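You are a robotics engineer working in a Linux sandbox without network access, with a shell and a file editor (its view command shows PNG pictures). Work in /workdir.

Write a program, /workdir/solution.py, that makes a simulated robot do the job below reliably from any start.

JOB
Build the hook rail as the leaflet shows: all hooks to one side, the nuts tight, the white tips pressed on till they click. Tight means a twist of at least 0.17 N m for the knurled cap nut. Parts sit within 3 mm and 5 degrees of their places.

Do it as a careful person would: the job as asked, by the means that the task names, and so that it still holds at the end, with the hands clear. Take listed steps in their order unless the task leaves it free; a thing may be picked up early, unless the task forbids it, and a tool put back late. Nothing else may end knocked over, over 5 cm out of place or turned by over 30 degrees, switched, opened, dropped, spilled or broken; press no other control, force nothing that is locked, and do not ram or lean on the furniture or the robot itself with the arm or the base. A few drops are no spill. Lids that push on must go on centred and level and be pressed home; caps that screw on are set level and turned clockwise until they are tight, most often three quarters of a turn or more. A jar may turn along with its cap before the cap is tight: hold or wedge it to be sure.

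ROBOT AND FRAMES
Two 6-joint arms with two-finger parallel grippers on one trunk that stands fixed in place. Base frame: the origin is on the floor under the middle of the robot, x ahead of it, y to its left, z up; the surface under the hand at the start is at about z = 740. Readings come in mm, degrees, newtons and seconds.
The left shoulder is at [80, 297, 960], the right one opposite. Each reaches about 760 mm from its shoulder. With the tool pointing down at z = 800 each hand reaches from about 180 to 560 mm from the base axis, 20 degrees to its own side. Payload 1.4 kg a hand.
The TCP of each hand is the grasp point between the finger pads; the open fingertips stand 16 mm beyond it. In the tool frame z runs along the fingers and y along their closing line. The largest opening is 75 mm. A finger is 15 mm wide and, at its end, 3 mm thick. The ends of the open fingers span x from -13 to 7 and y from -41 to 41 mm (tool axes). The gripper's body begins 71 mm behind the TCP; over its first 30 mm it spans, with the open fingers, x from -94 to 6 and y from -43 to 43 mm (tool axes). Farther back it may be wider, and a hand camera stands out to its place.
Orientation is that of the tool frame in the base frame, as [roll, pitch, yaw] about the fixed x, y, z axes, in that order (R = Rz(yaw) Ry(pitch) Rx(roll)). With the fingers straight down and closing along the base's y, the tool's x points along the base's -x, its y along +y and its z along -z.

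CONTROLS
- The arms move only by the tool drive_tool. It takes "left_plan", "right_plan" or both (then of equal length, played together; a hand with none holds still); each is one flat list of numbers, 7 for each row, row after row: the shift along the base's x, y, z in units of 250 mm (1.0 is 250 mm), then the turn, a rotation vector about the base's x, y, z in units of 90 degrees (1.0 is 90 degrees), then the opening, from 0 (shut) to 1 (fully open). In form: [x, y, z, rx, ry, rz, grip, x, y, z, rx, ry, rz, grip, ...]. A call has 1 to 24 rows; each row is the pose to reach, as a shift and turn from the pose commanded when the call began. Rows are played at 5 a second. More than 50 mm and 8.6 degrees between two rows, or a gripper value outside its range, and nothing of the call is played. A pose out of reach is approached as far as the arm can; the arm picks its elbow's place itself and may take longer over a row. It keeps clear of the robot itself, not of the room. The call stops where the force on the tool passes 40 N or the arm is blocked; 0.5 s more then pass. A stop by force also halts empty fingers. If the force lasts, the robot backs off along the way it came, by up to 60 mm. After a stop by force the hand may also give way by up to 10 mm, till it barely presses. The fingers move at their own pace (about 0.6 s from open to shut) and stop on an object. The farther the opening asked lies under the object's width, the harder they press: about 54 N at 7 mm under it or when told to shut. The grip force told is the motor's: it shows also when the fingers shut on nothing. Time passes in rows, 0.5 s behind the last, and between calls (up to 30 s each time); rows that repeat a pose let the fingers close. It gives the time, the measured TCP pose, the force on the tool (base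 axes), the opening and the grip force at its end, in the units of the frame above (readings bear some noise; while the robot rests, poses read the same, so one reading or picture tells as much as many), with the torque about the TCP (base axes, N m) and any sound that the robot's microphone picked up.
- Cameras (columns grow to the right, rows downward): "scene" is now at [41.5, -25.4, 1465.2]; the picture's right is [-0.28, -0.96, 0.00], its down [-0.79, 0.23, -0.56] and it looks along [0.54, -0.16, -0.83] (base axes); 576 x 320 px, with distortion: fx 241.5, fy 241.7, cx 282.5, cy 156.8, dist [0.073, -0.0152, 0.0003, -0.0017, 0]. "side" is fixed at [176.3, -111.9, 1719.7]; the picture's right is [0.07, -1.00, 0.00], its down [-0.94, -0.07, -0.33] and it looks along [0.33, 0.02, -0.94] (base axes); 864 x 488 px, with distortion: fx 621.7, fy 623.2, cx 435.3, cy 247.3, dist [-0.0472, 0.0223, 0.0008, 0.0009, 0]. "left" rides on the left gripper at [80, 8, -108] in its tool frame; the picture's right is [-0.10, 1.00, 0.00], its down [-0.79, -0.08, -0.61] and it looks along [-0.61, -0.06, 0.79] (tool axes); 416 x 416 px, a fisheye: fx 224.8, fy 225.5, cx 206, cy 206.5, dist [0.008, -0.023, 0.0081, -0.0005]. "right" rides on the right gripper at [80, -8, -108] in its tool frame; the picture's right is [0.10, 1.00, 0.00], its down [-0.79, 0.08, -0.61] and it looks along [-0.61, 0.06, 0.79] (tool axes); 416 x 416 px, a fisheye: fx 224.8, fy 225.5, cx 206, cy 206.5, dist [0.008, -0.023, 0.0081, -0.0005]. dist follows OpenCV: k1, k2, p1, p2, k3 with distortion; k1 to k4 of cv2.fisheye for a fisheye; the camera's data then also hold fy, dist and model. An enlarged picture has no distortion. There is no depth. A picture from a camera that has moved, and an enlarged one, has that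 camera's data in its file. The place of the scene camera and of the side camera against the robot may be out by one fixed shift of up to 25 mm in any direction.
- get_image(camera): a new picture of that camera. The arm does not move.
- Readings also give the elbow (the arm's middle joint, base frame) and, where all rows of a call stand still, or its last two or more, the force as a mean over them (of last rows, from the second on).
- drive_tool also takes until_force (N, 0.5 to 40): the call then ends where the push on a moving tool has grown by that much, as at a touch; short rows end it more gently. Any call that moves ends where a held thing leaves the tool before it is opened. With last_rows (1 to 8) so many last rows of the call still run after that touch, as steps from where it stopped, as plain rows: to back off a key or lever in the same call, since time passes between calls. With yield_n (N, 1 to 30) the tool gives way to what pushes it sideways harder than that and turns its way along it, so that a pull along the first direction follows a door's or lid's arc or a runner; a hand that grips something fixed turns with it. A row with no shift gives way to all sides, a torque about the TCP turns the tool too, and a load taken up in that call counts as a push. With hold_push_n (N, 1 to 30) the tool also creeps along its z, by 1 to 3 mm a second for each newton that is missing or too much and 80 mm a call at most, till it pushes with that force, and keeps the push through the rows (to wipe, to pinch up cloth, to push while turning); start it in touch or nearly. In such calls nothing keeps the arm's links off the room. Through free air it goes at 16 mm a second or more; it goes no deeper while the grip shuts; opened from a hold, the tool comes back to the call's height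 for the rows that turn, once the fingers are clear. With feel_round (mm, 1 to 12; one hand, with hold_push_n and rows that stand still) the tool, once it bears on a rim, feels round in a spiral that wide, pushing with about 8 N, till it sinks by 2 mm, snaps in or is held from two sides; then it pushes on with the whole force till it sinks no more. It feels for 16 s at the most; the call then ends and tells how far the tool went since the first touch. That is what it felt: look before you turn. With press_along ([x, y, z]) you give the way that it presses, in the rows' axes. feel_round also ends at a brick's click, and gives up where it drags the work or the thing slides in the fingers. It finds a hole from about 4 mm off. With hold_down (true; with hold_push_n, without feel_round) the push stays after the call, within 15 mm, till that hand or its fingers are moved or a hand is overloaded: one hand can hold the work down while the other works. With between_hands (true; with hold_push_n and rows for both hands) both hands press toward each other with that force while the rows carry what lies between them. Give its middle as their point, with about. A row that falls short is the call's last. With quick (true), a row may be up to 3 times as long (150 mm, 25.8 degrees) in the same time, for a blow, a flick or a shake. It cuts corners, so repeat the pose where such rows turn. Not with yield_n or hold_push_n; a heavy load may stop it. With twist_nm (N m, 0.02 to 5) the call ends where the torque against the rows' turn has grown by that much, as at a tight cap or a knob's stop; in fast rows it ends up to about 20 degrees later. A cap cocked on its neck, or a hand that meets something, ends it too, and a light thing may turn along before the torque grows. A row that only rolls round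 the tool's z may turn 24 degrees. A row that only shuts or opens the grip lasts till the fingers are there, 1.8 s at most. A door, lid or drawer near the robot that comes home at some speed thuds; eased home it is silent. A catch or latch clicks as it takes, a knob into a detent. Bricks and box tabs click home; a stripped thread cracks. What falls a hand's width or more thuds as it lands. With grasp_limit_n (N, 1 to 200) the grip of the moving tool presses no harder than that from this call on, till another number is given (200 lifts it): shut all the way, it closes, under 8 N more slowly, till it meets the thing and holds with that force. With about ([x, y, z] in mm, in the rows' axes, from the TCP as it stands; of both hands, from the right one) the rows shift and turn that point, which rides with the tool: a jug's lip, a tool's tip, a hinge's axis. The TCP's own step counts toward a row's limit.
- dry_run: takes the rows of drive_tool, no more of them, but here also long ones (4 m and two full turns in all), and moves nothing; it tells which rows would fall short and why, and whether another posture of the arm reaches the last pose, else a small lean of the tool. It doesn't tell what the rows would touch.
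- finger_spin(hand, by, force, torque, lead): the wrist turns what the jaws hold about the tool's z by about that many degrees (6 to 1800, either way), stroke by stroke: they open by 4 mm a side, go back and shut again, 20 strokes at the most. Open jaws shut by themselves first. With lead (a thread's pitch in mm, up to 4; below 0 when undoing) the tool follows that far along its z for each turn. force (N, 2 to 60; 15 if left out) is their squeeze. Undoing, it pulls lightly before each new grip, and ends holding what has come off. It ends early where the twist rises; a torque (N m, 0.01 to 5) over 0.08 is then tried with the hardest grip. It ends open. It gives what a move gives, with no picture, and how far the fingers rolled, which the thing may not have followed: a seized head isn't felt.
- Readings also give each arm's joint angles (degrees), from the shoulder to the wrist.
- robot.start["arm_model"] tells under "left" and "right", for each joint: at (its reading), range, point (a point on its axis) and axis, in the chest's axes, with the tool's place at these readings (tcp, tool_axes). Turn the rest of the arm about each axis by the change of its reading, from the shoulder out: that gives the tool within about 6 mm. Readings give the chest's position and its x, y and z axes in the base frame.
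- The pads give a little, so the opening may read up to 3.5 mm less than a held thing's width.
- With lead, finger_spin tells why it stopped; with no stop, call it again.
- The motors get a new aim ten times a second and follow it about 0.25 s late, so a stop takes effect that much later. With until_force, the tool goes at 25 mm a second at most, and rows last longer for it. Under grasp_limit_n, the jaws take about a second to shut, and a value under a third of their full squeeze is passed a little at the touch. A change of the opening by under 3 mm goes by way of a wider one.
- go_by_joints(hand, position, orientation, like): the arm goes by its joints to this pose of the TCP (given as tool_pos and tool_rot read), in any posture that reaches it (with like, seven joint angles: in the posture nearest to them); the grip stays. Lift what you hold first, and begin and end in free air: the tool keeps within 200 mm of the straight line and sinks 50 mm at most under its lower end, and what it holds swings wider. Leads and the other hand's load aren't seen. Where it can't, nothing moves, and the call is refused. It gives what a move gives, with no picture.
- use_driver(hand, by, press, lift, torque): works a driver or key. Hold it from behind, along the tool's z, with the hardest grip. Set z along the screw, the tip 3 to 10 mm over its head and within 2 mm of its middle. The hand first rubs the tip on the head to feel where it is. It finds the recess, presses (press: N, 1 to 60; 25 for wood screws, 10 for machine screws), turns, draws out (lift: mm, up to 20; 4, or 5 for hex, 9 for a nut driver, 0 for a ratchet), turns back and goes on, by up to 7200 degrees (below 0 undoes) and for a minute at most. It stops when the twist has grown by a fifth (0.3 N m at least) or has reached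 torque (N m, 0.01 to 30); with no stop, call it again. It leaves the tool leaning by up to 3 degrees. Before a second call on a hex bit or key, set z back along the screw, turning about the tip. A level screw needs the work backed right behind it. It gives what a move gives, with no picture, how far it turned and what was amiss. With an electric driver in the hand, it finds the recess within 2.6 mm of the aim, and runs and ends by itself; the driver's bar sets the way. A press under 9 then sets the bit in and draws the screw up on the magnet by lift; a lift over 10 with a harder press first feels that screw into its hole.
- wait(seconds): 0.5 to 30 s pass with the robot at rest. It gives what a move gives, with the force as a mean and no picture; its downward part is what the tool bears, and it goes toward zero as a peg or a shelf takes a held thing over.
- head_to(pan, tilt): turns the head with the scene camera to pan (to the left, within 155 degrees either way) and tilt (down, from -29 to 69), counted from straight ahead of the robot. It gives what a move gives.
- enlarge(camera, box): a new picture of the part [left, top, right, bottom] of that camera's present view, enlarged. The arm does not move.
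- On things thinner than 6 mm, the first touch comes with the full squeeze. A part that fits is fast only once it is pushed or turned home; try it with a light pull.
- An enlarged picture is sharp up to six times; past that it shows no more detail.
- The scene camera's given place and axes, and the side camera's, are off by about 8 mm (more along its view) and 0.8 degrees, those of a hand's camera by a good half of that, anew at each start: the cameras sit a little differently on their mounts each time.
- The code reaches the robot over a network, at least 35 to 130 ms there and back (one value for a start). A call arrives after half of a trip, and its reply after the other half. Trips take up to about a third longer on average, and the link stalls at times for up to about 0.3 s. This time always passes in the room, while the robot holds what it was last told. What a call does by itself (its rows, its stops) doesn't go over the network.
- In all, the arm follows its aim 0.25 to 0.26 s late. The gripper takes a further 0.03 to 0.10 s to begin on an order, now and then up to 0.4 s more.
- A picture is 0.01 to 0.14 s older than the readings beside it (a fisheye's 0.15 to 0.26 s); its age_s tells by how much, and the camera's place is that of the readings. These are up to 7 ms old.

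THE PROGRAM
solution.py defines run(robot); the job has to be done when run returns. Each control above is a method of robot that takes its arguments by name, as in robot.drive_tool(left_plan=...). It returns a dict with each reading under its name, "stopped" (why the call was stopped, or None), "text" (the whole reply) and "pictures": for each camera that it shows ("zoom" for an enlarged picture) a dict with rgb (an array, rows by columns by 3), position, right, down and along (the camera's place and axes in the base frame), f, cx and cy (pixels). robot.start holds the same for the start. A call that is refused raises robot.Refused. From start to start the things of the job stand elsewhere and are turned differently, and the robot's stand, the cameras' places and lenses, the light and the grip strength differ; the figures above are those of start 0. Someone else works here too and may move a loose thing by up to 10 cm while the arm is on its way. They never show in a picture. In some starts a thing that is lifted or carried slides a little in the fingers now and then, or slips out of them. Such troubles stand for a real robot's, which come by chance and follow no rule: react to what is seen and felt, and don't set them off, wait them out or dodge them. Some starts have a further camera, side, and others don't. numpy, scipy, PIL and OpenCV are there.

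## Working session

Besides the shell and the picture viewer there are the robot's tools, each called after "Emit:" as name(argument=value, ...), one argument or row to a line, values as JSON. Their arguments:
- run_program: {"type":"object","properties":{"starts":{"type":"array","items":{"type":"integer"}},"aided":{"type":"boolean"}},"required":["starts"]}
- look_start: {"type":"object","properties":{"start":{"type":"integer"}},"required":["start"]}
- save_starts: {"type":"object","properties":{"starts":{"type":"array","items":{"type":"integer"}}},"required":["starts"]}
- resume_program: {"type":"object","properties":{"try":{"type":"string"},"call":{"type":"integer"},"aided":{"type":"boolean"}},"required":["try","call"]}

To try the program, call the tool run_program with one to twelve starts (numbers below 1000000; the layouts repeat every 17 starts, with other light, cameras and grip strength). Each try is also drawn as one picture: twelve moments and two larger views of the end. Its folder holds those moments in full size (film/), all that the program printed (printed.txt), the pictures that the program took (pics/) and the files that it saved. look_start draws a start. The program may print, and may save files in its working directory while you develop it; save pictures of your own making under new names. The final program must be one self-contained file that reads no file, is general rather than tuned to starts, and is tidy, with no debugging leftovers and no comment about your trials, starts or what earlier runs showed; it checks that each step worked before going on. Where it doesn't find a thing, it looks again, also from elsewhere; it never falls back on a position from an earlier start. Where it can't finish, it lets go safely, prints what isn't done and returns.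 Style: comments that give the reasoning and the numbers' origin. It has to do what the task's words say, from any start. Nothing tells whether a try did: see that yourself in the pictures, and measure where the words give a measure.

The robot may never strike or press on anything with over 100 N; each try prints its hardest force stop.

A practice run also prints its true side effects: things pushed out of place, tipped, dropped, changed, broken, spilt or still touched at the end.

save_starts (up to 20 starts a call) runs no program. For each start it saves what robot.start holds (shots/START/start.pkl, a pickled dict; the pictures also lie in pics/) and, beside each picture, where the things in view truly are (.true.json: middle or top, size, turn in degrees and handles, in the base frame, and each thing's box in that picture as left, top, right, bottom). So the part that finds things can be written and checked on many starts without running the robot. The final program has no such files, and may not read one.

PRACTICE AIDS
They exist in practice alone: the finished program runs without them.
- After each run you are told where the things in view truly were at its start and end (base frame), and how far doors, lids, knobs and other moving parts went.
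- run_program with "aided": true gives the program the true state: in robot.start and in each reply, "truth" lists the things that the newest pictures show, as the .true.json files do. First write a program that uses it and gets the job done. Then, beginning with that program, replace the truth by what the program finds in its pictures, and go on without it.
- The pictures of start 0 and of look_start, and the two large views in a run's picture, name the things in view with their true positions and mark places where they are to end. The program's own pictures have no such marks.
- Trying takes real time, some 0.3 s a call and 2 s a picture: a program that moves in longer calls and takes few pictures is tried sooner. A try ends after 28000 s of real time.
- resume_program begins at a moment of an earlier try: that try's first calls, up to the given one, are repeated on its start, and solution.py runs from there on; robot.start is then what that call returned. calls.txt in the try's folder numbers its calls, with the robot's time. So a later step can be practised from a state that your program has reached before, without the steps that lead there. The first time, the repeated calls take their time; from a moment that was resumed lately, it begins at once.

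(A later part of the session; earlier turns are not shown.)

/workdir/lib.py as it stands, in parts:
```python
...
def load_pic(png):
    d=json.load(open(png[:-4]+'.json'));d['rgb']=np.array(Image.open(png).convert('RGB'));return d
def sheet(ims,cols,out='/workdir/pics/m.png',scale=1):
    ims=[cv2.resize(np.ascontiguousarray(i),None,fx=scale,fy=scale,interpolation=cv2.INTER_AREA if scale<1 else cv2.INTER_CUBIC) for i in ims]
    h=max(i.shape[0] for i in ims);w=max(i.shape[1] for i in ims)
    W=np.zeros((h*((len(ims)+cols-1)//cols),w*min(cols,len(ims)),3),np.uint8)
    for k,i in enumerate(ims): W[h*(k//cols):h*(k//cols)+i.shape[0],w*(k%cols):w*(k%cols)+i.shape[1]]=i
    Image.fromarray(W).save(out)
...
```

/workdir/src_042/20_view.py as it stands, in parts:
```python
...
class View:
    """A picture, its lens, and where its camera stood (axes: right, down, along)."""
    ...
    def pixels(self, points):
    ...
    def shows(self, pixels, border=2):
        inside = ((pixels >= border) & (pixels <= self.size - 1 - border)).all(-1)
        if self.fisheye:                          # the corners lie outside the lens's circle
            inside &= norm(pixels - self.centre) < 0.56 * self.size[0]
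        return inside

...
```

Emit:
run_program(
  starts=[154,155,156,157,158,159,160,161,162,163],
)

```text
start 154: the program ran to its end; ended at 1357 s after 790 calls; force stops 0; side effects: none; picture: runs/042_start154/film.png
truly, at the start (base frame, mm): wall plate middle [407.0, -201.0, 768.0], turned -89.0 degrees; face bar middle [483.0, -127.0, 757.0], turned -89.0 degrees; rail spacer middle [433.0, 20.0, 748.0], turned -17.0 degrees; rail hook middle [242.0, -442.0, 760.0], turned 63.0 degrees; rail spacer middle [548.0, -53.0, 748.0], turned -172.0 degrees; rail hook middle [492.0, -555.0, 760.0], turned -179.0 degrees; rail spacer middle [303.0, 52.0, 748.0], turned -90.0 degrees; rail hook middle [408.0, -443.0, 760.0], turned 168.0 degrees; rail spacer middle [470.0, 80.0, 748.0], turned 111.0 degrees; rail hook middle [239.0, -350.0, 760.0], turned -34.0 degrees; knurled cap nut middle [241.0, -71.0, 751.0], turned 38.0 degrees; hook tip middle [295.0, -113.0, 748.0], turned -74.0 degrees; knurled cap nut middle [600.0, 71.0, 751.0], turned -148.0 degrees; hook tip middle [190.0, -32.0, 748.0], turned -166.0 degrees; knurled cap nut middle [380.0, 220.0, 751.0], turned 11.0 degrees; hook tip middle [221.0, -525.0, 748.0], turned -110.0 degrees
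truly, at the end (base frame, mm): wall plate middle [409.0, -197.0, 768.0], turned -88.0 degrees; face bar middle [408.0, -197.0, 767.0], turned -88.0 degrees; rail spacer middle [408.0, -154.0, 756.0], turned 2.0 degrees; rail hook middle [391.0, -156.0, 786.0], turned -88.0 degrees; rail spacer middle [410.0, -239.0, 756.0], turned 170.0 degrees; rail hook middle [396.0, -326.0, 786.0], turned -87.0 degrees; rail spacer middle [405.0, -69.0, 756.0], turned -128.0 degrees; rail hook middle [394.0, -241.0, 786.0], turned -88.0 degrees; rail spacer middle [412.0, -325.0, 756.0], turned 60.0 degrees; rail hook middle [389.0, -70.0, 786.0], turned -89.0 degrees; knurled cap nut middle [407.0, -154.0, 793.0], turned -24.0 degrees; hook tip middle [366.0, -327.0, 805.0], turned -163.0 degrees; knurled cap nut middle [413.0, -324.0, 793.0], turned 99.0 degrees; hook tip middle [359.0, -71.0, 805.0], turned 156.0 degrees; knurled cap nut middle [410.0, -239.0, 793.0], turned -54.0 degrees; hook tip middle [363.0, -242.0, 805.0], turned -7.0 degrees
The hook rail is built.

start 155: the program ran to its end; ended at 1482 s after 827 calls; force stops 0; side effects: none; picture: runs/042_start155/film.png
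truly, at the start (base frame, mm): wall plate middle [489.0, -132.0, 768.0], turned -85.0 degrees; face bar middle [580.0, -100.0, 757.0], turned -90.0 degrees; rail spacer middle [453.0, 232.0, 748.0], turned -14.0 degrees; rail hook middle [308.0, -235.0, 760.0], turned 92.0 degrees; rail spacer middle [415.0, 129.0, 748.0], turned -157.0 degrees; rail hook middle [604.0, -423.0, 760.0], turned -107.0 degrees; rail spacer middle [435.0, 181.0, 748.0], turned -90.0 degrees; rail hook middle [482.0, -371.0, 760.0], turned -39.0 degrees; rail spacer middle [634.0, 271.0, 748.0], turned 0.0 degrees; rail hook middle [344.0, -447.0, 760.0], turned -62.0 degrees; knurled cap nut middle [670.0, 87.0, 751.0], turned -3.0 degrees; hook tip middle [416.0, -113.0, 748.0], turned -19.0 degrees; knurled cap nut middle [390.0, -19.0, 751.0], turned 114.0 degrees; hook tip middle [282.0, -275.0, 748.0], turned 13.0 degrees; knurled cap nut middle [364.0, -179.0, 751.0], turned 126.0 degrees; hook tip middle [383.0, -75.0, 748.0], turned 69.0 degrees
truly, at the end (base frame, mm): wall plate middle [492.0, -129.0, 768.0], turned -85.0 degrees; face bar middle [492.0, -129.0, 767.0], turned -85.0 degrees; rail spacer middle [496.0, -172.0, 756.0], turned -92.0 degrees; rail hook middle [488.0, -258.0, 786.0], turned -85.0 degrees; rail spacer middle [479.0, -2.0, 756.0], turned -168.0 degrees; rail hook middle [480.0, -173.0, 786.0], turned -84.0 degrees; rail spacer middle [487.0, -86.0, 756.0], turned -113.0 degrees; rail hook middle [472.0, -89.0, 786.0], turned -84.0 degrees; rail spacer middle [504.0, -256.0, 756.0], turned -98.0 degrees; rail hook middle [464.0, -4.0, 786.0], turned -84.0 degrees; knurled cap nut middle [504.0, -256.0, 793.0], turned -62.0 degrees; hook tip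 middle [458.0, -261.0, 805.0], turned -54.0 degrees; knurled cap nut middle [496.0, -171.0, 793.0], turned -4.0 degrees; hook tip middle [434.0, -7.0, 805.0], turned -61.0 degrees; knurled cap nut middle [480.0, -2.0, 793.0], turned 113.0 degrees; hook tip middle [450.0, -176.0, 805.0], turned -15.0 degrees
Looking again, because a nut is not where it was.
The hook rail is built.

start 156: the program ran to its end; ended at 1911 s after 1007 calls; force stops 0; side effects: none; picture: runs/042_start156/film.png
truly, at the start (base frame, mm): wall plate middle [430.0, -150.0, 768.0], turned -90.0 degrees; face bar middle [521.0, -100.0, 757.0], turned -89.0 degrees; rail spacer middle [334.0, -41.0, 748.0], turned -64.0 degrees; rail hook middle [279.0, -348.0, 760.0], turned 92.0 degrees; rail spacer middle [376.0, 166.0, 748.0], turned -37.0 degrees; rail hook middle [594.0, -368.0, 760.0], turned 31.0 degrees; rail spacer middle [340.0, 121.0, 748.0], turned 76.0 degrees; rail hook middle [373.0, -564.0, 760.0], turned 117.0 degrees; rail spacer middle [589.0, 28.0, 748.0], turned 107.0 degrees; rail hook middle [557.0, -483.0, 760.0], turned -108.0 degrees; knurled cap nut middle [301.0, 61.0, 751.0], turned -91.0 degrees; hook tip middle [298.0, 118.0, 748.0], turned -134.0 degrees; knurled cap nut middle [548.0, 133.0, 751.0], turned 55.0 degrees; hook tip middle [230.0, -2.0, 748.0], turned 136.0 degrees; knurled cap nut middle [653.0, 90.0, 751.0], turned -38.0 degrees; hook tip middle [331.0, -103.0, 748.0], turned 135.0 degrees
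truly, at the end (base frame, mm): wall plate middle [429.0, -147.0, 768.0], turned -90.0 degrees; face bar middle [429.0, -147.0, 767.0], turned -90.0 degrees; rail spacer middle [429.0, -19.0, 756.0], turned -65.0 degrees; rail hook middle [413.0, -190.0, 786.0], turned -90.0 degrees; rail spacer middle [430.0, -189.0, 756.0], turned -78.0 degrees; rail hook middle [413.0, -105.0, 786.0], turned -90.0 degrees; rail spacer middle [429.0, -104.0, 756.0], turned 127.0 degrees; rail hook middle [413.0, -20.0, 786.0], turned -90.0 degrees; rail spacer middle [430.0, -275.0, 756.0], turned 75.0 degrees; rail hook middle [413.0, -275.0, 786.0], turned -90.0 degrees; knurled cap nut middle [429.0, -20.0, 793.0], turned 97.0 degrees; hook tip middle [383.0, -190.0, 805.0], turned 116.0 degrees; knurled cap nut middle [429.0, -190.0, 793.0], turned -18.0 degrees; hook tip middle [383.0, -105.0, 805.0], turned 76.0 degrees; knurled cap nut middle [430.0, -275.0, 793.0], turned -102.0 degrees; hook tip middle [383.0, -20.0, 805.0], turned 115.0 degrees
Looking again, because a hook has slipped out of the hand.
Looking again, because a hook has slipped out of the hand.
Looking again, because a nut has slipped out of the hand.
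The hook rail is built.

start 157: the program ran to its end; ended at 1457 s after 820 calls; force stops 0; side effects: none; picture: runs/042_start157/film.png
truly, at the start (base frame, mm): wall plate middle [448.0, -292.0, 768.0], turned -90.0 degrees; face bar middle [530.0, -145.0, 757.0], turned -94.0 degrees; rail spacer middle [254.0, -267.0, 748.0], turned 160.0 degrees; rail hook middle [602.0, -367.0, 760.0], turned -179.0 degrees; rail spacer middle [344.0, -136.0, 748.0], turned 138.0 degrees; rail hook middle [331.0, -268.0, 760.0], turned -139.0 degrees; rail spacer middle [393.0, -44.0, 748.0], turned -138.0 degrees; rail hook middle [354.0, -541.0, 760.0], turned 20.0 degrees; rail spacer middle [350.0, -30.0, 748.0], turned 106.0 degrees; rail hook middle [334.0, -333.0, 760.0], turned 90.0 degrees; knurled cap nut middle [496.0, 86.0, 751.0], turned 95.0 degrees; hook tip middle [601.0, -51.0, 748.0], turned -91.0 degrees; knurled cap nut middle [454.0, 28.0, 751.0], turned 10.0 degrees; hook tip middle [375.0, -203.0, 748.0], turned 30.0 degrees; knurled cap nut middle [522.0, 135.0, 751.0], turned 103.0 degrees; hook tip middle [405.0, 87.0, 748.0], turned 27.0 degrees
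truly, at the end (base frame, mm): wall plate middle [454.0, -292.0, 768.0], turned -90.0 degrees; face bar middle [454.0, -292.0, 767.0], turned -91.0 degrees; rail spacer middle [456.0, -165.0, 756.0], turned 109.0 degrees; rail hook middle [438.0, -335.0, 786.0], turned -91.0 degrees; rail spacer middle [455.0, -250.0, 756.0], turned 120.0 degrees; rail hook middle [440.0, -165.0, 786.0], turned -91.0 degrees; rail spacer middle [453.0, -420.0, 756.0], turned 161.0 degrees; rail hook middle [438.0, -250.0, 786.0], turned -91.0 degrees; rail spacer middle [454.0, -335.0, 756.0], turned 48.0 degrees; rail hook middle [437.0, -420.0, 786.0], turned -90.0 degrees; knurled cap nut middle [454.0, -335.0, 793.0], turned 41.0 degrees; hook tip middle [407.0, -420.0, 805.0], turned -141.0 degrees; knurled cap nut middle [454.0, -250.0, 793.0], turned -32.0 degrees; hook tip middle [408.0, -249.0, 805.0], turned 49.0 degrees; knurled cap nut middle [453.0, -420.0, 793.0], turned 63.0 degrees; hook tip middle [408.0, -335.0, 804.0], turned -33.0 degrees
Looking again, because a hook is not where it was.
Looking again, because a hook has slipped out of the hand.
The hook rail is built.

start 158: the program ran to its end; ended at 1426 s after 812 calls; force stops 0; side effects: none; picture: runs/042_start158/film.png
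truly, at the start (base frame, mm): wall plate middle [468.0, -179.0, 768.0], turned -91.0 degrees; face bar middle [577.0, -179.0, 757.0], turned -98.0 degrees; rail spacer middle [393.0, -75.0, 748.0], turned 10.0 degrees; rail hook middle [685.0, -532.0, 760.0], turned 35.0 degrees; rail spacer middle [355.0, 79.0, 748.0], turned -61.0 degrees; rail hook middle [423.0, -537.0, 760.0], turned 84.0 degrees; rail spacer middle [287.0, 39.0, 748.0], turned -44.0 degrees; rail hook middle [350.0, -251.0, 760.0], turned 101.0 degrees; rail spacer middle [468.0, 73.0, 748.0], turned 94.0 degrees; rail hook middle [471.0, -461.0, 760.0], turned 92.0 degrees; knurled cap nut middle [291.0, 174.0, 751.0], turned -41.0 degrees; hook tip middle [571.0, 49.0, 748.0], turned -149.0 degrees; knurled cap nut middle [346.0, -13.0, 751.0], turned 38.0 degrees; hook tip middle [378.0, -398.0, 748.0], turned 31.0 degrees; knurled cap nut middle [302.0, -87.0, 751.0], turned 150.0 degrees; hook tip middle [633.0, 111.0, 748.0], turned 141.0 degrees
truly, at the end (base frame, mm): wall plate middle [472.0, -178.0, 768.0], turned -91.0 degrees; face bar middle [472.0, -177.0, 767.0], turned -91.0 degrees; rail spacer middle [475.0, -50.0, 756.0], turned -62.0 degrees; rail hook middle [452.0, -305.0, 786.0], turned -92.0 degrees; rail spacer middle [471.0, -220.0, 756.0], turned -32.0 degrees; rail hook middle [457.0, -136.0, 786.0], turned -92.0 degrees; rail spacer middle [473.0, -135.0, 756.0], turned -87.0 degrees; rail hook middle [459.0, -50.0, 786.0], turned -92.0 degrees; rail spacer middle [468.0, -305.0, 756.0], turned 54.0 degrees; rail hook middle [454.0, -221.0, 786.0], turned -91.0 degrees; knurled cap nut middle [470.0, -220.0, 793.0], turned -106.0 degrees; hook tip middle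 [424.0, -220.0, 805.0], turned 150.0 degrees; knurled cap nut middle [473.0, -135.0, 793.0], turned -5.0 degrees; hook tip middle [429.0, -49.0, 804.0], turned 90.0 degrees; knurled cap nut middle [475.0, -50.0, 793.0], turned 55.0 degrees; hook tip middle [422.0, -304.0, 804.0], turned 72.0 degrees
The hook rail is built.

start 159: the program ran to its end; ended at 1489 s after 825 calls; force stops 0; side effects: none; picture: runs/042_start159/film.png
truly, at the start (base frame, mm): wall plate middle [378.0, -151.0, 768.0], turned -86.0 degrees; face bar middle [479.0, -123.0, 757.0], turned -89.0 degrees; rail spacer middle [343.0, 198.0, 748.0], turned -132.0 degrees; rail hook middle [435.0, -437.0, 760.0], turned -25.0 degrees; rail spacer middle [236.0, -114.0, 748.0], turned 135.0 degrees; rail hook middle [266.0, -366.0, 760.0], turned -94.0 degrees; rail spacer middle [459.0, 133.0, 748.0], turned -31.0 degrees; rail hook middle [541.0, -300.0, 760.0], turned -19.0 degrees; rail spacer middle [548.0, -124.0, 748.0], turned -79.0 degrees; rail hook middle [265.0, -496.0, 760.0], turned 70.0 degrees; knurled cap nut middle [240.0, -64.0, 751.0], turned -73.0 degrees; hook tip middle [257.0, -408.0, 748.0], turned 27.0 degrees; knurled cap nut middle [284.0, -183.0, 751.0], turned -150.0 degrees; hook tip middle [219.0, 9.0, 748.0], turned 129.0 degrees; knurled cap nut middle [344.0, 75.0, 751.0], turned -67.0 degrees; hook tip middle [403.0, 102.0, 748.0], turned 90.0 degrees
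truly, at the end (base frame, mm): wall plate middle [380.0, -148.0, 768.0], turned -86.0 degrees; face bar middle [381.0, -147.0, 767.0], turned -86.0 degrees; rail spacer middle [383.0, -190.0, 756.0], turned -179.0 degrees; rail hook middle [355.0, -21.0, 786.0], turned -86.0 degrees; rail spacer middle [371.0, -20.0, 756.0], turned 111.0 degrees; rail hook middle [373.0, -276.0, 786.0], turned -86.0 degrees; rail spacer middle [389.0, -275.0, 756.0], turned -77.0 degrees; rail hook middle [361.0, -107.0, 786.0], turned -86.0 degrees; rail spacer middle [377.0, -105.0, 756.0], turned -65.0 degrees; rail hook middle [367.0, -191.0, 786.0], turned -86.0 degrees; knurled cap nut middle [377.0, -105.0, 793.0], turned 115.0 degrees; hook tip middle [325.0, -24.0, 805.0], turned 131.0 degrees; knurled cap nut middle [371.0, -20.0, 793.0], turned 71.0 degrees; hook tip middle [331.0, -109.0, 805.0], turned 73.0 degrees; knurled cap nut middle [383.0, -190.0, 793.0], turned -46.0 degrees; hook tip middle [343.0, -279.0, 805.0], turned 43.0 degrees
Looking again, because a hook has slipped out of the hand.
The hook rail is built.

start 160: the program ran to its end; ended at 1264 s after 733 calls; force stops 0; side effects: none; picture: runs/042_start160/film.png
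truly, at the start (base frame, mm): wall plate middle [439.0, -187.0, 768.0], turned -91.0 degrees; face bar middle [552.0, -134.0, 757.0], turned -98.0 degrees; rail spacer middle [285.0, 80.0, 748.0], turned -88.0 degrees; rail hook middle [315.0, -360.0, 760.0], turned -102.0 degrees; rail spacer middle [410.0, 49.0, 748.0], turned 75.0 degrees; rail hook middle [602.0, -395.0, 760.0], turned -178.0 degrees; rail spacer middle [324.0, -95.0, 748.0], turned 61.0 degrees; rail hook middle [538.0, -461.0, 760.0], turned 177.0 degrees; rail spacer middle [453.0, 137.0, 748.0], turned 60.0 degrees; rail hook middle [428.0, -456.0, 760.0], turned 26.0 degrees; knurled cap nut middle [504.0, 138.0, 751.0], turned 61.0 degrees; hook tip middle [376.0, 200.0, 748.0], turned -30.0 degrees; knurled cap nut middle [417.0, 194.0, 751.0], turned -112.0 degrees; hook tip middle [282.0, -179.0, 748.0], turned -48.0 degrees; knurled cap nut middle [337.0, -174.0, 751.0], turned 161.0 degrees; hook tip middle [310.0, -265.0, 748.0], turned 158.0 degrees
truly, at the end (base frame, mm): wall plate middle [445.0, -185.0, 768.0], turned -91.0 degrees; face bar middle [444.0, -186.0, 767.0], turned -90.0 degrees; rail spacer middle [445.0, -143.0, 756.0], turned -131.0 degrees; rail hook middle [429.0, -58.0, 786.0], turned -90.0 degrees; rail spacer middle [445.0, -228.0, 756.0], turned -36.0 degrees; rail hook middle [427.0, -314.0, 786.0], turned -88.0 degrees; rail spacer middle [446.0, -58.0, 756.0], turned 57.0 degrees; rail hook middle [428.0, -229.0, 786.0], turned -89.0 degrees; rail spacer middle [443.0, -313.0, 756.0], turned 9.0 degrees; rail hook middle [428.0, -143.0, 786.0], turned -90.0 degrees; knurled cap nut middle [443.0, -313.0, 793.0], turned 24.0 degrees; hook tip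 middle [397.0, -315.0, 805.0], turned -91.0 degrees; knurled cap nut middle [444.0, -228.0, 793.0], turned -167.0 degrees; hook tip middle [399.0, -58.0, 805.0], turned -36.0 degrees; knurled cap nut middle [446.0, -58.0, 793.0], turned 146.0 degrees; hook tip middle [398.0, -144.0, 805.0], turned 176.0 degrees
The hook rail is built.

start 161: the program ran to its end; ended at 1599 s after 906 calls; force stops 0; side effects: none; picture: runs/042_start161/film.png
truly, at the start (base frame, mm): wall plate middle [431.0, -71.0, 768.0], turned -86.0 degrees; face bar middle [544.0, -72.0, 757.0], turned -91.0 degrees; rail spacer middle [227.0, 171.0, 748.0], turned -32.0 degrees; rail hook middle [369.0, -444.0, 760.0], turned -74.0 degrees; rail spacer middle [478.0, 195.0, 748.0], turned -173.0 degrees; rail hook middle [432.0, -314.0, 760.0], turned 101.0 degrees; rail spacer middle [585.0, 149.0, 748.0], turned -16.0 degrees; rail hook middle [317.0, -210.0, 760.0], turned 114.0 degrees; rail spacer middle [605.0, 88.0, 748.0], turned 62.0 degrees; rail hook middle [573.0, -360.0, 760.0], turned 78.0 degrees; knurled cap nut middle [565.0, 308.0, 751.0], turned 154.0 degrees; hook tip middle [275.0, 132.0, 748.0], turned 88.0 degrees; knurled cap nut middle [497.0, 315.0, 751.0], turned -175.0 degrees; hook tip middle [374.0, 196.0, 748.0], turned -175.0 degrees; knurled cap nut middle [286.0, -129.0, 751.0], turned 156.0 degrees; hook tip middle [373.0, -361.0, 748.0], turned -90.0 degrees
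truly, at the end (base frame, mm): wall plate middle [436.0, -70.0, 768.0], turned -86.0 degrees; face bar middle [436.0, -70.0, 767.0], turned -87.0 degrees; rail spacer middle [428.0, 57.0, 756.0], turned -76.0 degrees; rail hook middle [417.0, -29.0, 786.0], turned -87.0 degrees; rail spacer middle [434.0, -28.0, 756.0], turned 134.0 degrees; rail hook middle [422.0, -114.0, 786.0], turned -86.0 degrees; rail spacer middle [445.0, -197.0, 756.0], turned -82.0 degrees; rail hook middle [412.0, 56.0, 786.0], turned -87.0 degrees; rail spacer middle [439.0, -112.0, 756.0], turned 1.0 degrees; rail hook middle [428.0, -198.0, 786.0], turned -87.0 degrees; knurled cap nut middle [444.0, -197.0, 793.0], turned -164.0 degrees; hook tip middle [392.0, -117.0, 805.0], turned 2.0 degrees; knurled cap nut middle [439.0, -112.0, 793.0], turned 87.0 degrees; hook tip middle [398.0, -200.0, 804.0], turned 138.0 degrees; knurled cap nut middle [428.0, 57.0, 793.0], turned 135.0 degrees; hook tip middle [382.0, 54.0, 805.0], turned -104.0 degrees
Looking again, because a hook has slipped out of the hand.
The hook rail is built.

start 162: the program ran to its end; ended at 2928 s after 1219 calls; force stops 0; side effects: none; picture: runs/042_start162/film.png
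truly, at the start (base frame, mm): wall plate middle [494.0, -154.0, 768.0], turned -89.0 degrees; face bar middle [571.0, -105.0, 757.0], turned -88.0 degrees; rail spacer middle [293.0, 35.0, 748.0], turned -97.0 degrees; rail hook middle [513.0, -502.0, 760.0], turned -101.0 degrees; rail spacer middle [573.0, 152.0, 748.0], turned 113.0 degrees; rail hook middle [498.0, -374.0, 760.0], turned 70.0 degrees; rail spacer middle [299.0, -83.0, 748.0], turned 121.0 degrees; rail hook middle [331.0, -321.0, 760.0], turned 56.0 degrees; rail spacer middle [419.0, 8.0, 748.0], turned 178.0 degrees; rail hook middle [389.0, -497.0, 760.0], turned 4.0 degrees; knurled cap nut middle [324.0, -187.0, 751.0], turned -59.0 degrees; hook tip middle [351.0, -259.0, 748.0], turned -166.0 degrees; knurled cap nut middle [501.0, 99.0, 751.0], turned 32.0 degrees; hook tip middle [382.0, -22.0, 748.0], turned -129.0 degrees; knurled cap nut middle [406.0, 98.0, 751.0], turned 14.0 degrees; hook tip middle [393.0, -158.0, 748.0], turned 34.0 degrees
truly, at the end (base frame, mm): wall plate middle [494.0, -154.0, 768.0], turned -89.0 degrees; face bar middle [494.0, -155.0, 767.0], turned -90.0 degrees; rail spacer middle [494.0, -111.0, 756.0], turned -67.0 degrees; rail hook middle [656.0, -400.0, 748.0], turned 132.0 degrees; rail spacer middle [495.0, -281.0, 756.0], turned 42.0 degrees; rail hook middle [478.0, -196.0, 786.0], turned -90.0 degrees; rail spacer middle [492.0, -27.0, 756.0], turned 112.0 degrees; rail hook middle [478.0, -111.0, 786.0], turned -90.0 degrees; rail spacer middle [495.0, -196.0, 756.0], turned -146.0 degrees; rail hook middle [477.0, -27.0, 786.0], turned -89.0 degrees; knurled cap nut middle [324.0, -187.0, 751.0], turned -59.0 degrees; hook tip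 middle [351.0, -259.0, 748.0], turned -166.0 degrees; knurled cap nut middle [501.0, 99.0, 751.0], turned 32.0 degrees; hook tip middle [382.0, -22.0, 748.0], turned -129.0 degrees; knurled cap nut middle [406.0, 98.0, 751.0], turned 14.0 degrees; hook tip middle [393.0, -158.0, 748.0], turned 34.0 degrees
Looking again, because a hook is not where it was.
Looking again, because a hook has slipped out of the hand.
Looking again, because no hook is to be found.
Looking again, because no hook is to be found.
Not done, because no hook is to be found. The rail still lacks: 1 x hook, 4 x nut, 4 x tip.

start 163: the program ran to its end; ended at 1393 s after 779 calls; force stops 0; side effects: none; picture: runs/042_start163/film.png
truly, at the start (base frame, mm): wall plate middle [387.0, -180.0, 768.0], turned -92.0 degrees; face bar middle [475.0, -157.0, 757.0], turned -92.0 degrees; rail spacer middle [299.0, -156.0, 748.0], turned -25.0 degrees; rail hook middle [305.0, -296.0, 760.0], turned 18.0 degrees; rail spacer middle [451.0, 57.0, 748.0], turned 91.0 degrees; rail hook middle [400.0, -445.0, 760.0], turned -155.0 degrees; rail spacer middle [261.0, -77.0, 748.0], turned -14.0 degrees; rail hook middle [474.0, -405.0, 760.0], turned 30.0 degrees; rail spacer middle [361.0, 175.0, 748.0], turned -159.0 degrees; rail hook middle [289.0, -514.0, 760.0], turned -7.0 degrees; knurled cap nut middle [520.0, 220.0, 751.0], turned 173.0 degrees; hook tip middle [175.0, -245.0, 748.0], turned 93.0 degrees; knurled cap nut middle [258.0, 46.0, 751.0], turned 4.0 degrees; hook tip middle [314.0, -104.0, 748.0], turned 53.0 degrees; knurled cap nut middle [256.0, -3.0, 751.0], turned 135.0 degrees; hook tip middle [330.0, 121.0, 748.0], turned -171.0 degrees
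truly, at the end (base frame, mm): wall plate middle [388.0, -180.0, 768.0], turned -91.0 degrees; face bar middle [388.0, -181.0, 767.0], turned -91.0 degrees; rail spacer middle [391.0, -52.0, 756.0], turned -15.0 degrees; rail hook middle [375.0, -51.0, 786.0], turned -93.0 degrees; rail spacer middle [387.0, -223.0, 756.0], turned 70.0 degrees; rail hook middle [371.0, -222.0, 786.0], turned -91.0 degrees; rail spacer middle [389.0, -137.0, 756.0], turned -36.0 degrees; rail hook middle [369.0, -307.0, 786.0], turned -92.0 degrees; rail spacer middle [385.0, -307.0, 756.0], turned 141.0 degrees; rail hook middle [373.0, -137.0, 786.0], turned -92.0 degrees; knurled cap nut middle [385.0, -307.0, 793.0], turned 58.0 degrees; hook tip middle [345.0, -50.0, 805.0], turned 73.0 degrees; knurled cap nut middle [389.0, -137.0, 793.0], turned -40.0 degrees; hook tip middle [343.0, -136.0, 805.0], turned -29.0 degrees; knurled cap nut middle [391.0, -52.0, 793.0], turned -20.0 degrees; hook tip middle [338.0, -306.0, 805.0], turned 127.0 degrees
The hook rail is built.
```

```bash
cd /workdir && ls runs/042_start154 runs/042_start154/film; cat runs/042_start154/printed.txt | tail -5; python3 - <<'E'
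from PIL import Image
import glob
print([ (f,Image.open(f).size) for f in sorted(glob.glob('runs/042_start154/film/*'))])
print(Image.open('runs/042_start154/film.png').size)
E
tail -n 12 runs/042_start162/calls.txt | cut -c1-200; cat stats.py | head -30
```

```text
runs/042_start154:
calls.txt
film
film.png
pics
printed.txt
solution.py

runs/042_start154/film:
00_0s.png
01_46s.png
02_83s.png
03_136s.png
04_229s.png
05_319s.png
06_493s.png
07_649s.png
08_800s.png
09_989s.png
10_1153s.png
11_1357s.png
The hook rail is built.
[('runs/042_start154/film/00_0s.png', (640, 400)), ('runs/042_start154/film/01_46s.png', (640, 400)), ('runs/042_start154/film/02_83s.png', (640, 400)), ('runs/042_start154/film/03_136s.png', (640, 400)), ('runs/042_start154/film/04_229s.png', (640, 400)), ('runs/042_start154/film/05_319s.png', (640, 400)), ('runs/042_start154/film/06_493s.png', (640, 400)), ('runs/042_start154/film/07_649s.png', (640, 400)), ('runs/042_start154/film/08_800s.png', (640, 400)), ('runs/042_start154/film/09_989s.png', (640, 400)), ('runs/042_start154/film/10_1153s.png', (640, 400)), ('runs/042_start154/film/11_1357s.png', (640, 400))]
(1280, 1000)
1208 2889.8 s drive_tool
1209 2892.7 s drive_tool
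1210 2892.8 s enlarge
1211 2906.5 s drive_tool
1212 2909.5 s drive_tool
1213 2909.6 s enlarge
1214 2911.3 s drive_tool
1215 2914.3 s drive_tool
1216 2914.4 s enlarge
1217 2922.3 s drive_tool
1218 2923.7 s drive_tool
1219 2927.9 s drive_tool
import sys,re,glob,collections
S=collections.defaultdict(list)
for d in sys.argv[1:]:
  for f in sorted(glob.glob('/workdir/runs/%s_*/log.txt'%d)):
    kind=None
    for l in open(f):
        w=l.split()
        if l.startswith('== fetch'): kind=w[2];cur=dict(p=0,s=0,t=None,d=None,tilt=w[3]);S[kind].append(cur)
        elif l.startswith('peck'): cur['p']+=1;cur['d']=float(w[4]);cur['at']=(w[1],w[2])
        elif l.startswith('shake'): cur['s']+=1;cur['d']=float(w[1])
        elif l.startswith('touch'): cur['t']=float(w[1])
for k,v in S.items():
    v=[c for c in v if c['p']]
    print(k,len(v),'pecks',dict(sorted(collections.Counter(c['p'] for c in v).items())),'shakes',dict(sorted(collections.Counter(c['s'] for c in v).items())))
    print('   depth',' '.join('%.0f'%c['d'] for c in v));print('   touch',' '.join('%.1f'%c['t'] for c in v if c['t'] is not None))
    print('   late',[(c['tilt'],)+c['at'] for c in v if c['p']>1])
```

View /workdir/runs/042_start162/film.png

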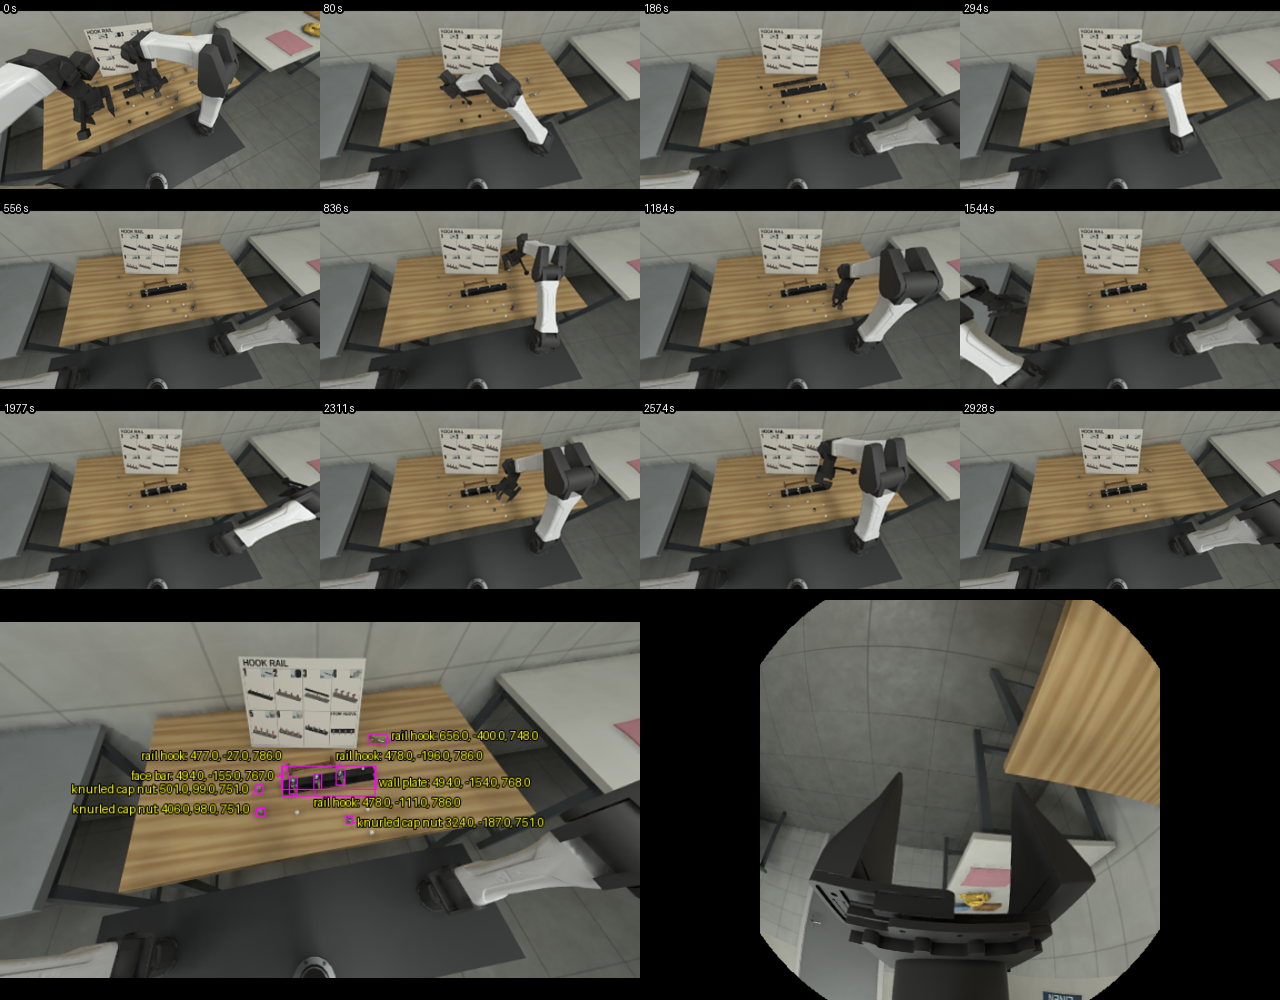

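```bash
cd /workdir && python3 - <<'E'
from lib import *
ims=[]
for s in (154,155,156,157,158,159,160,161,163):
    d='runs/042_start%d/'%s
    im=np.array(Image.open(sorted(glob.glob(d+'film/11_*'))[0]).convert('RGB'))
    g=im.astype(float);dark=(g.max(-1)<45).astype(np.uint8);dark[:130]=0;dark[260:]=0;dark[:,:200]=0;dark[:,430:]=0
    dark=cv2.morphologyEx(dark,cv2.MORPH_CLOSE,np.ones((5,15),np.uint8))
    n,l,st,c=cv2.connectedComponentsWithStats(dark);k=1+st[1:,4].argmax();x,y=c[k].astype(int)
    cr=cv2.resize(im[y-45:y+45,x-85:x+85],None,fx=3.2,fy=3.2,interpolation=cv2.INTER_CUBIC)
    cr=(255*(cr/255.)**.75).astype(np.uint8)
    cv2.putText(cr,str(s),(3,18),0,.6,(0,255,255),2);ims.append(cr)
sheet(ims,3)
# close pictures of the lost hook
d='runs/042_start162/pics/'
p=np.array([656,-400,748.])-np.array([0,0,0])
out=[]
for f in sorted(glob.glob(d+'*.png'),key=lambda f:int(f.split('/')[-1].split('_')[0])):
    try: v=View(load_pic(f))
    except Exception as e: continue
    px=v.pixels(p)
    if v.shows(px) and ((p-v.pos)@v.axes)[2]>0 and v.pos[2]<1200 and int(f.split('/')[-1].split('_')[0])>450:
        out.append(f)
print(len(out),[o.split('/')[-1] for o in out])
E
```

```text
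44 ['479_right.png', '482_right.png', '486_zoom.png', '489_zoom.png', '492_zoom.png', '495_zoom.png', '499_right.png', '632_zoom.png', '679_zoom.png', '682_zoom.png', '714_right.png', '723_right.png', '726_right.png', '736_left.png', '803_right.png', '806_right.png', '810_right.png', '884_zoom.png', '887_zoom.png', '904_zoom.png', '907_zoom.png', '932_right.png', '942_right.png', '945_right.png', '954_left.png', '1003_right.png', '1006_right.png', '1009_zoom.png', '1012_zoom.png', '1021_right.png', '1094_zoom.png', '1097_zoom.png', '1100_zoom.png', '1103_zoom.png', '1120_zoom.png', '1123_zoom.png', '1154_right.png', '1163_right.png', '1167_right.png', '1176_left.png', '1215_right.png', '1218_zoom.png', '1221_zoom.png', '1231_right.png']
```

View /workdir/pics/m.png

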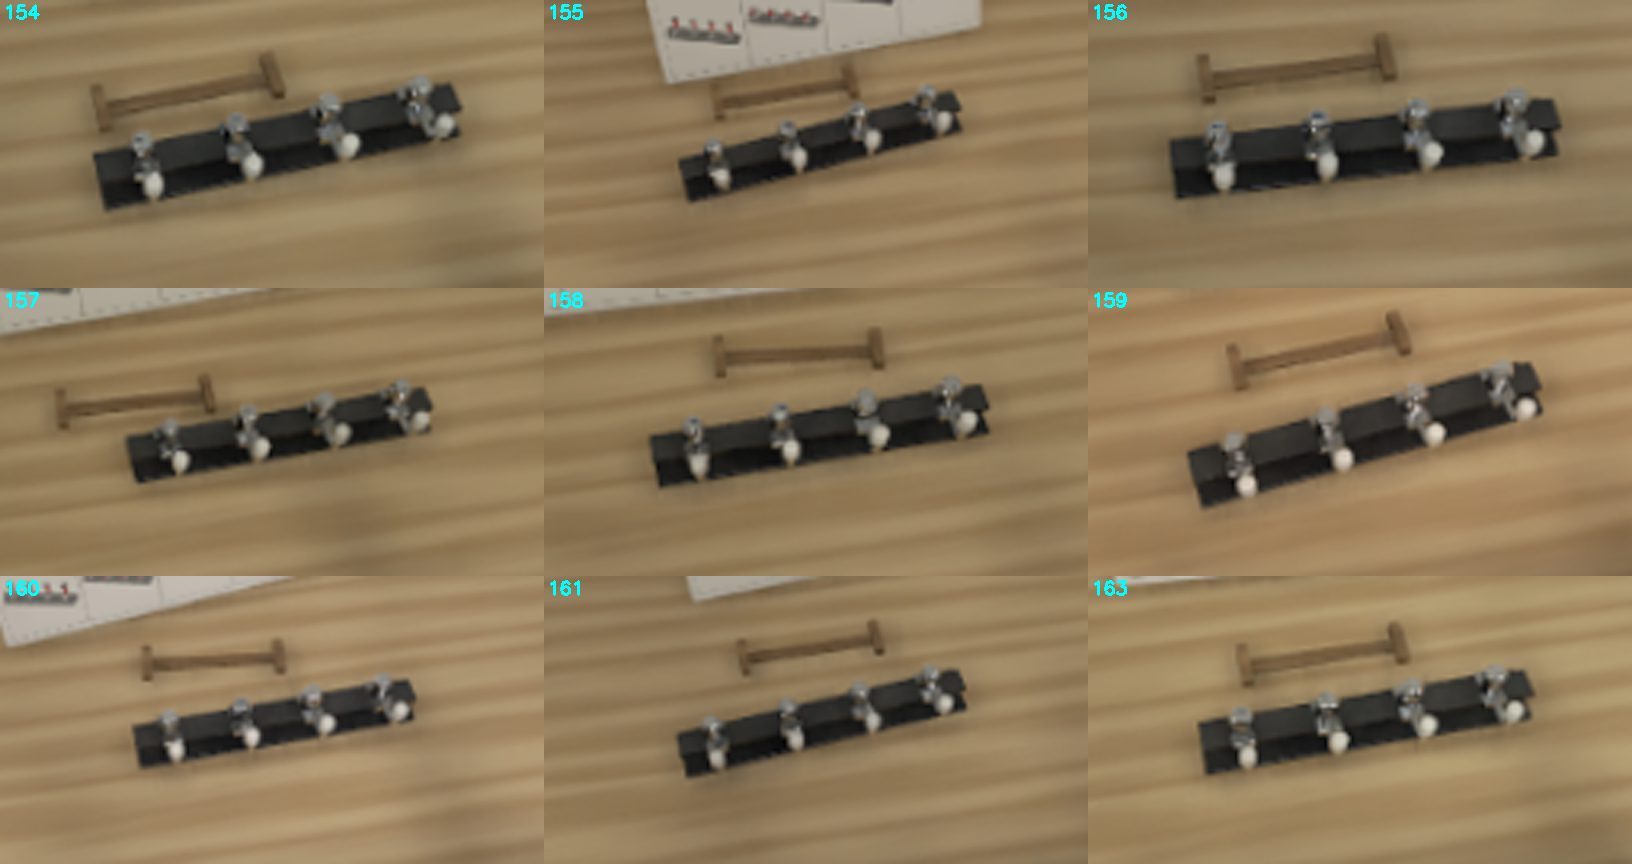

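```bash
cd /workdir && python3 - <<'E'
from lib import *
d='runs/042_start162/pics/'
ims=[]
for n in (486,489,492,495,679,682,884,887,904,907,1009,1012):
    im=np.array(Image.open(d+'%d_zoom.png'%n).convert('RGB'));im=(255*(im/255.)**.75).astype(np.uint8)
    cv2.putText(im,str(n),(3,18),0,.6,(0,255,255),2);ims.append(im)
sheet(ims,4)
E
grep -n "RESTS\|PART_KINDS" src/15_shapes.py | head; sed -n '/^RESTS/,/^PART_KINDS/p' src/15_shapes.py
```

```text
166:RESTS = {
186:SHAPES.update({kind: fallen(kind, *rest) for kind, rest in RESTS.items()})
188:PART_KINDS = ("spacer", "nut", "tip", "hook", *RESTS)
RESTS = {
    "lying spacer": ((1, 0, 0), (0, 1, 0), (0, 0, 10), 9.7),
    "lying nut": ((1, 0, 0), (0, 1, 0), (0, 0, 11), 10.8),
    "lying tip": ((1, 0, 0), (0, 1, 0), (0, 0, 9), 7.4),
    "left-lying hook": ((0, 0.98, 0.21), (-1, 0, 0), (0, -8, 5), 19.4),
    "right-lying hook": ((0, -0.98, 0.21), (1, 0, 0), (0, 8, 5), 19.4),
    "upturned nut": ((0, 0, 1), (0, 1, 0), (0, 0, 8), 14.0),
    "upturned tip": ((0, 0, 1), (0, 1, 0), (0, 0, 6), 10.0),
    "upturned hook": ((-0.41, 0, 0.91), (0, -1, 0), (0, 0, 8), 11.3),
}


def fallen(kind, down, line, point, height):
    up = -unit(np.array(down, float))
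    axes = np.array([np.cross(line, up), line, up])
    # A standing nut's flutes mirror the table and don't show; on top of a lying one they glitter.
    solids = cap_nut((0, 0, 0), range(150, 211, 15)) if kind == "lying nut" else SHAPES[kind.split()[-1]]
    return [Posed(solid, UP * height - axes @ point, axes) for solid in solids]


SHAPES.update({kind: fallen(kind, *rest) for kind, rest in RESTS.items()})
SHAPES["fallen bar"] = SHAPES["bar"]     # anywhere but flat on its rest, at any roll
PART_KINDS = ("spacer", "nut", "tip", "hook", *RESTS)
```

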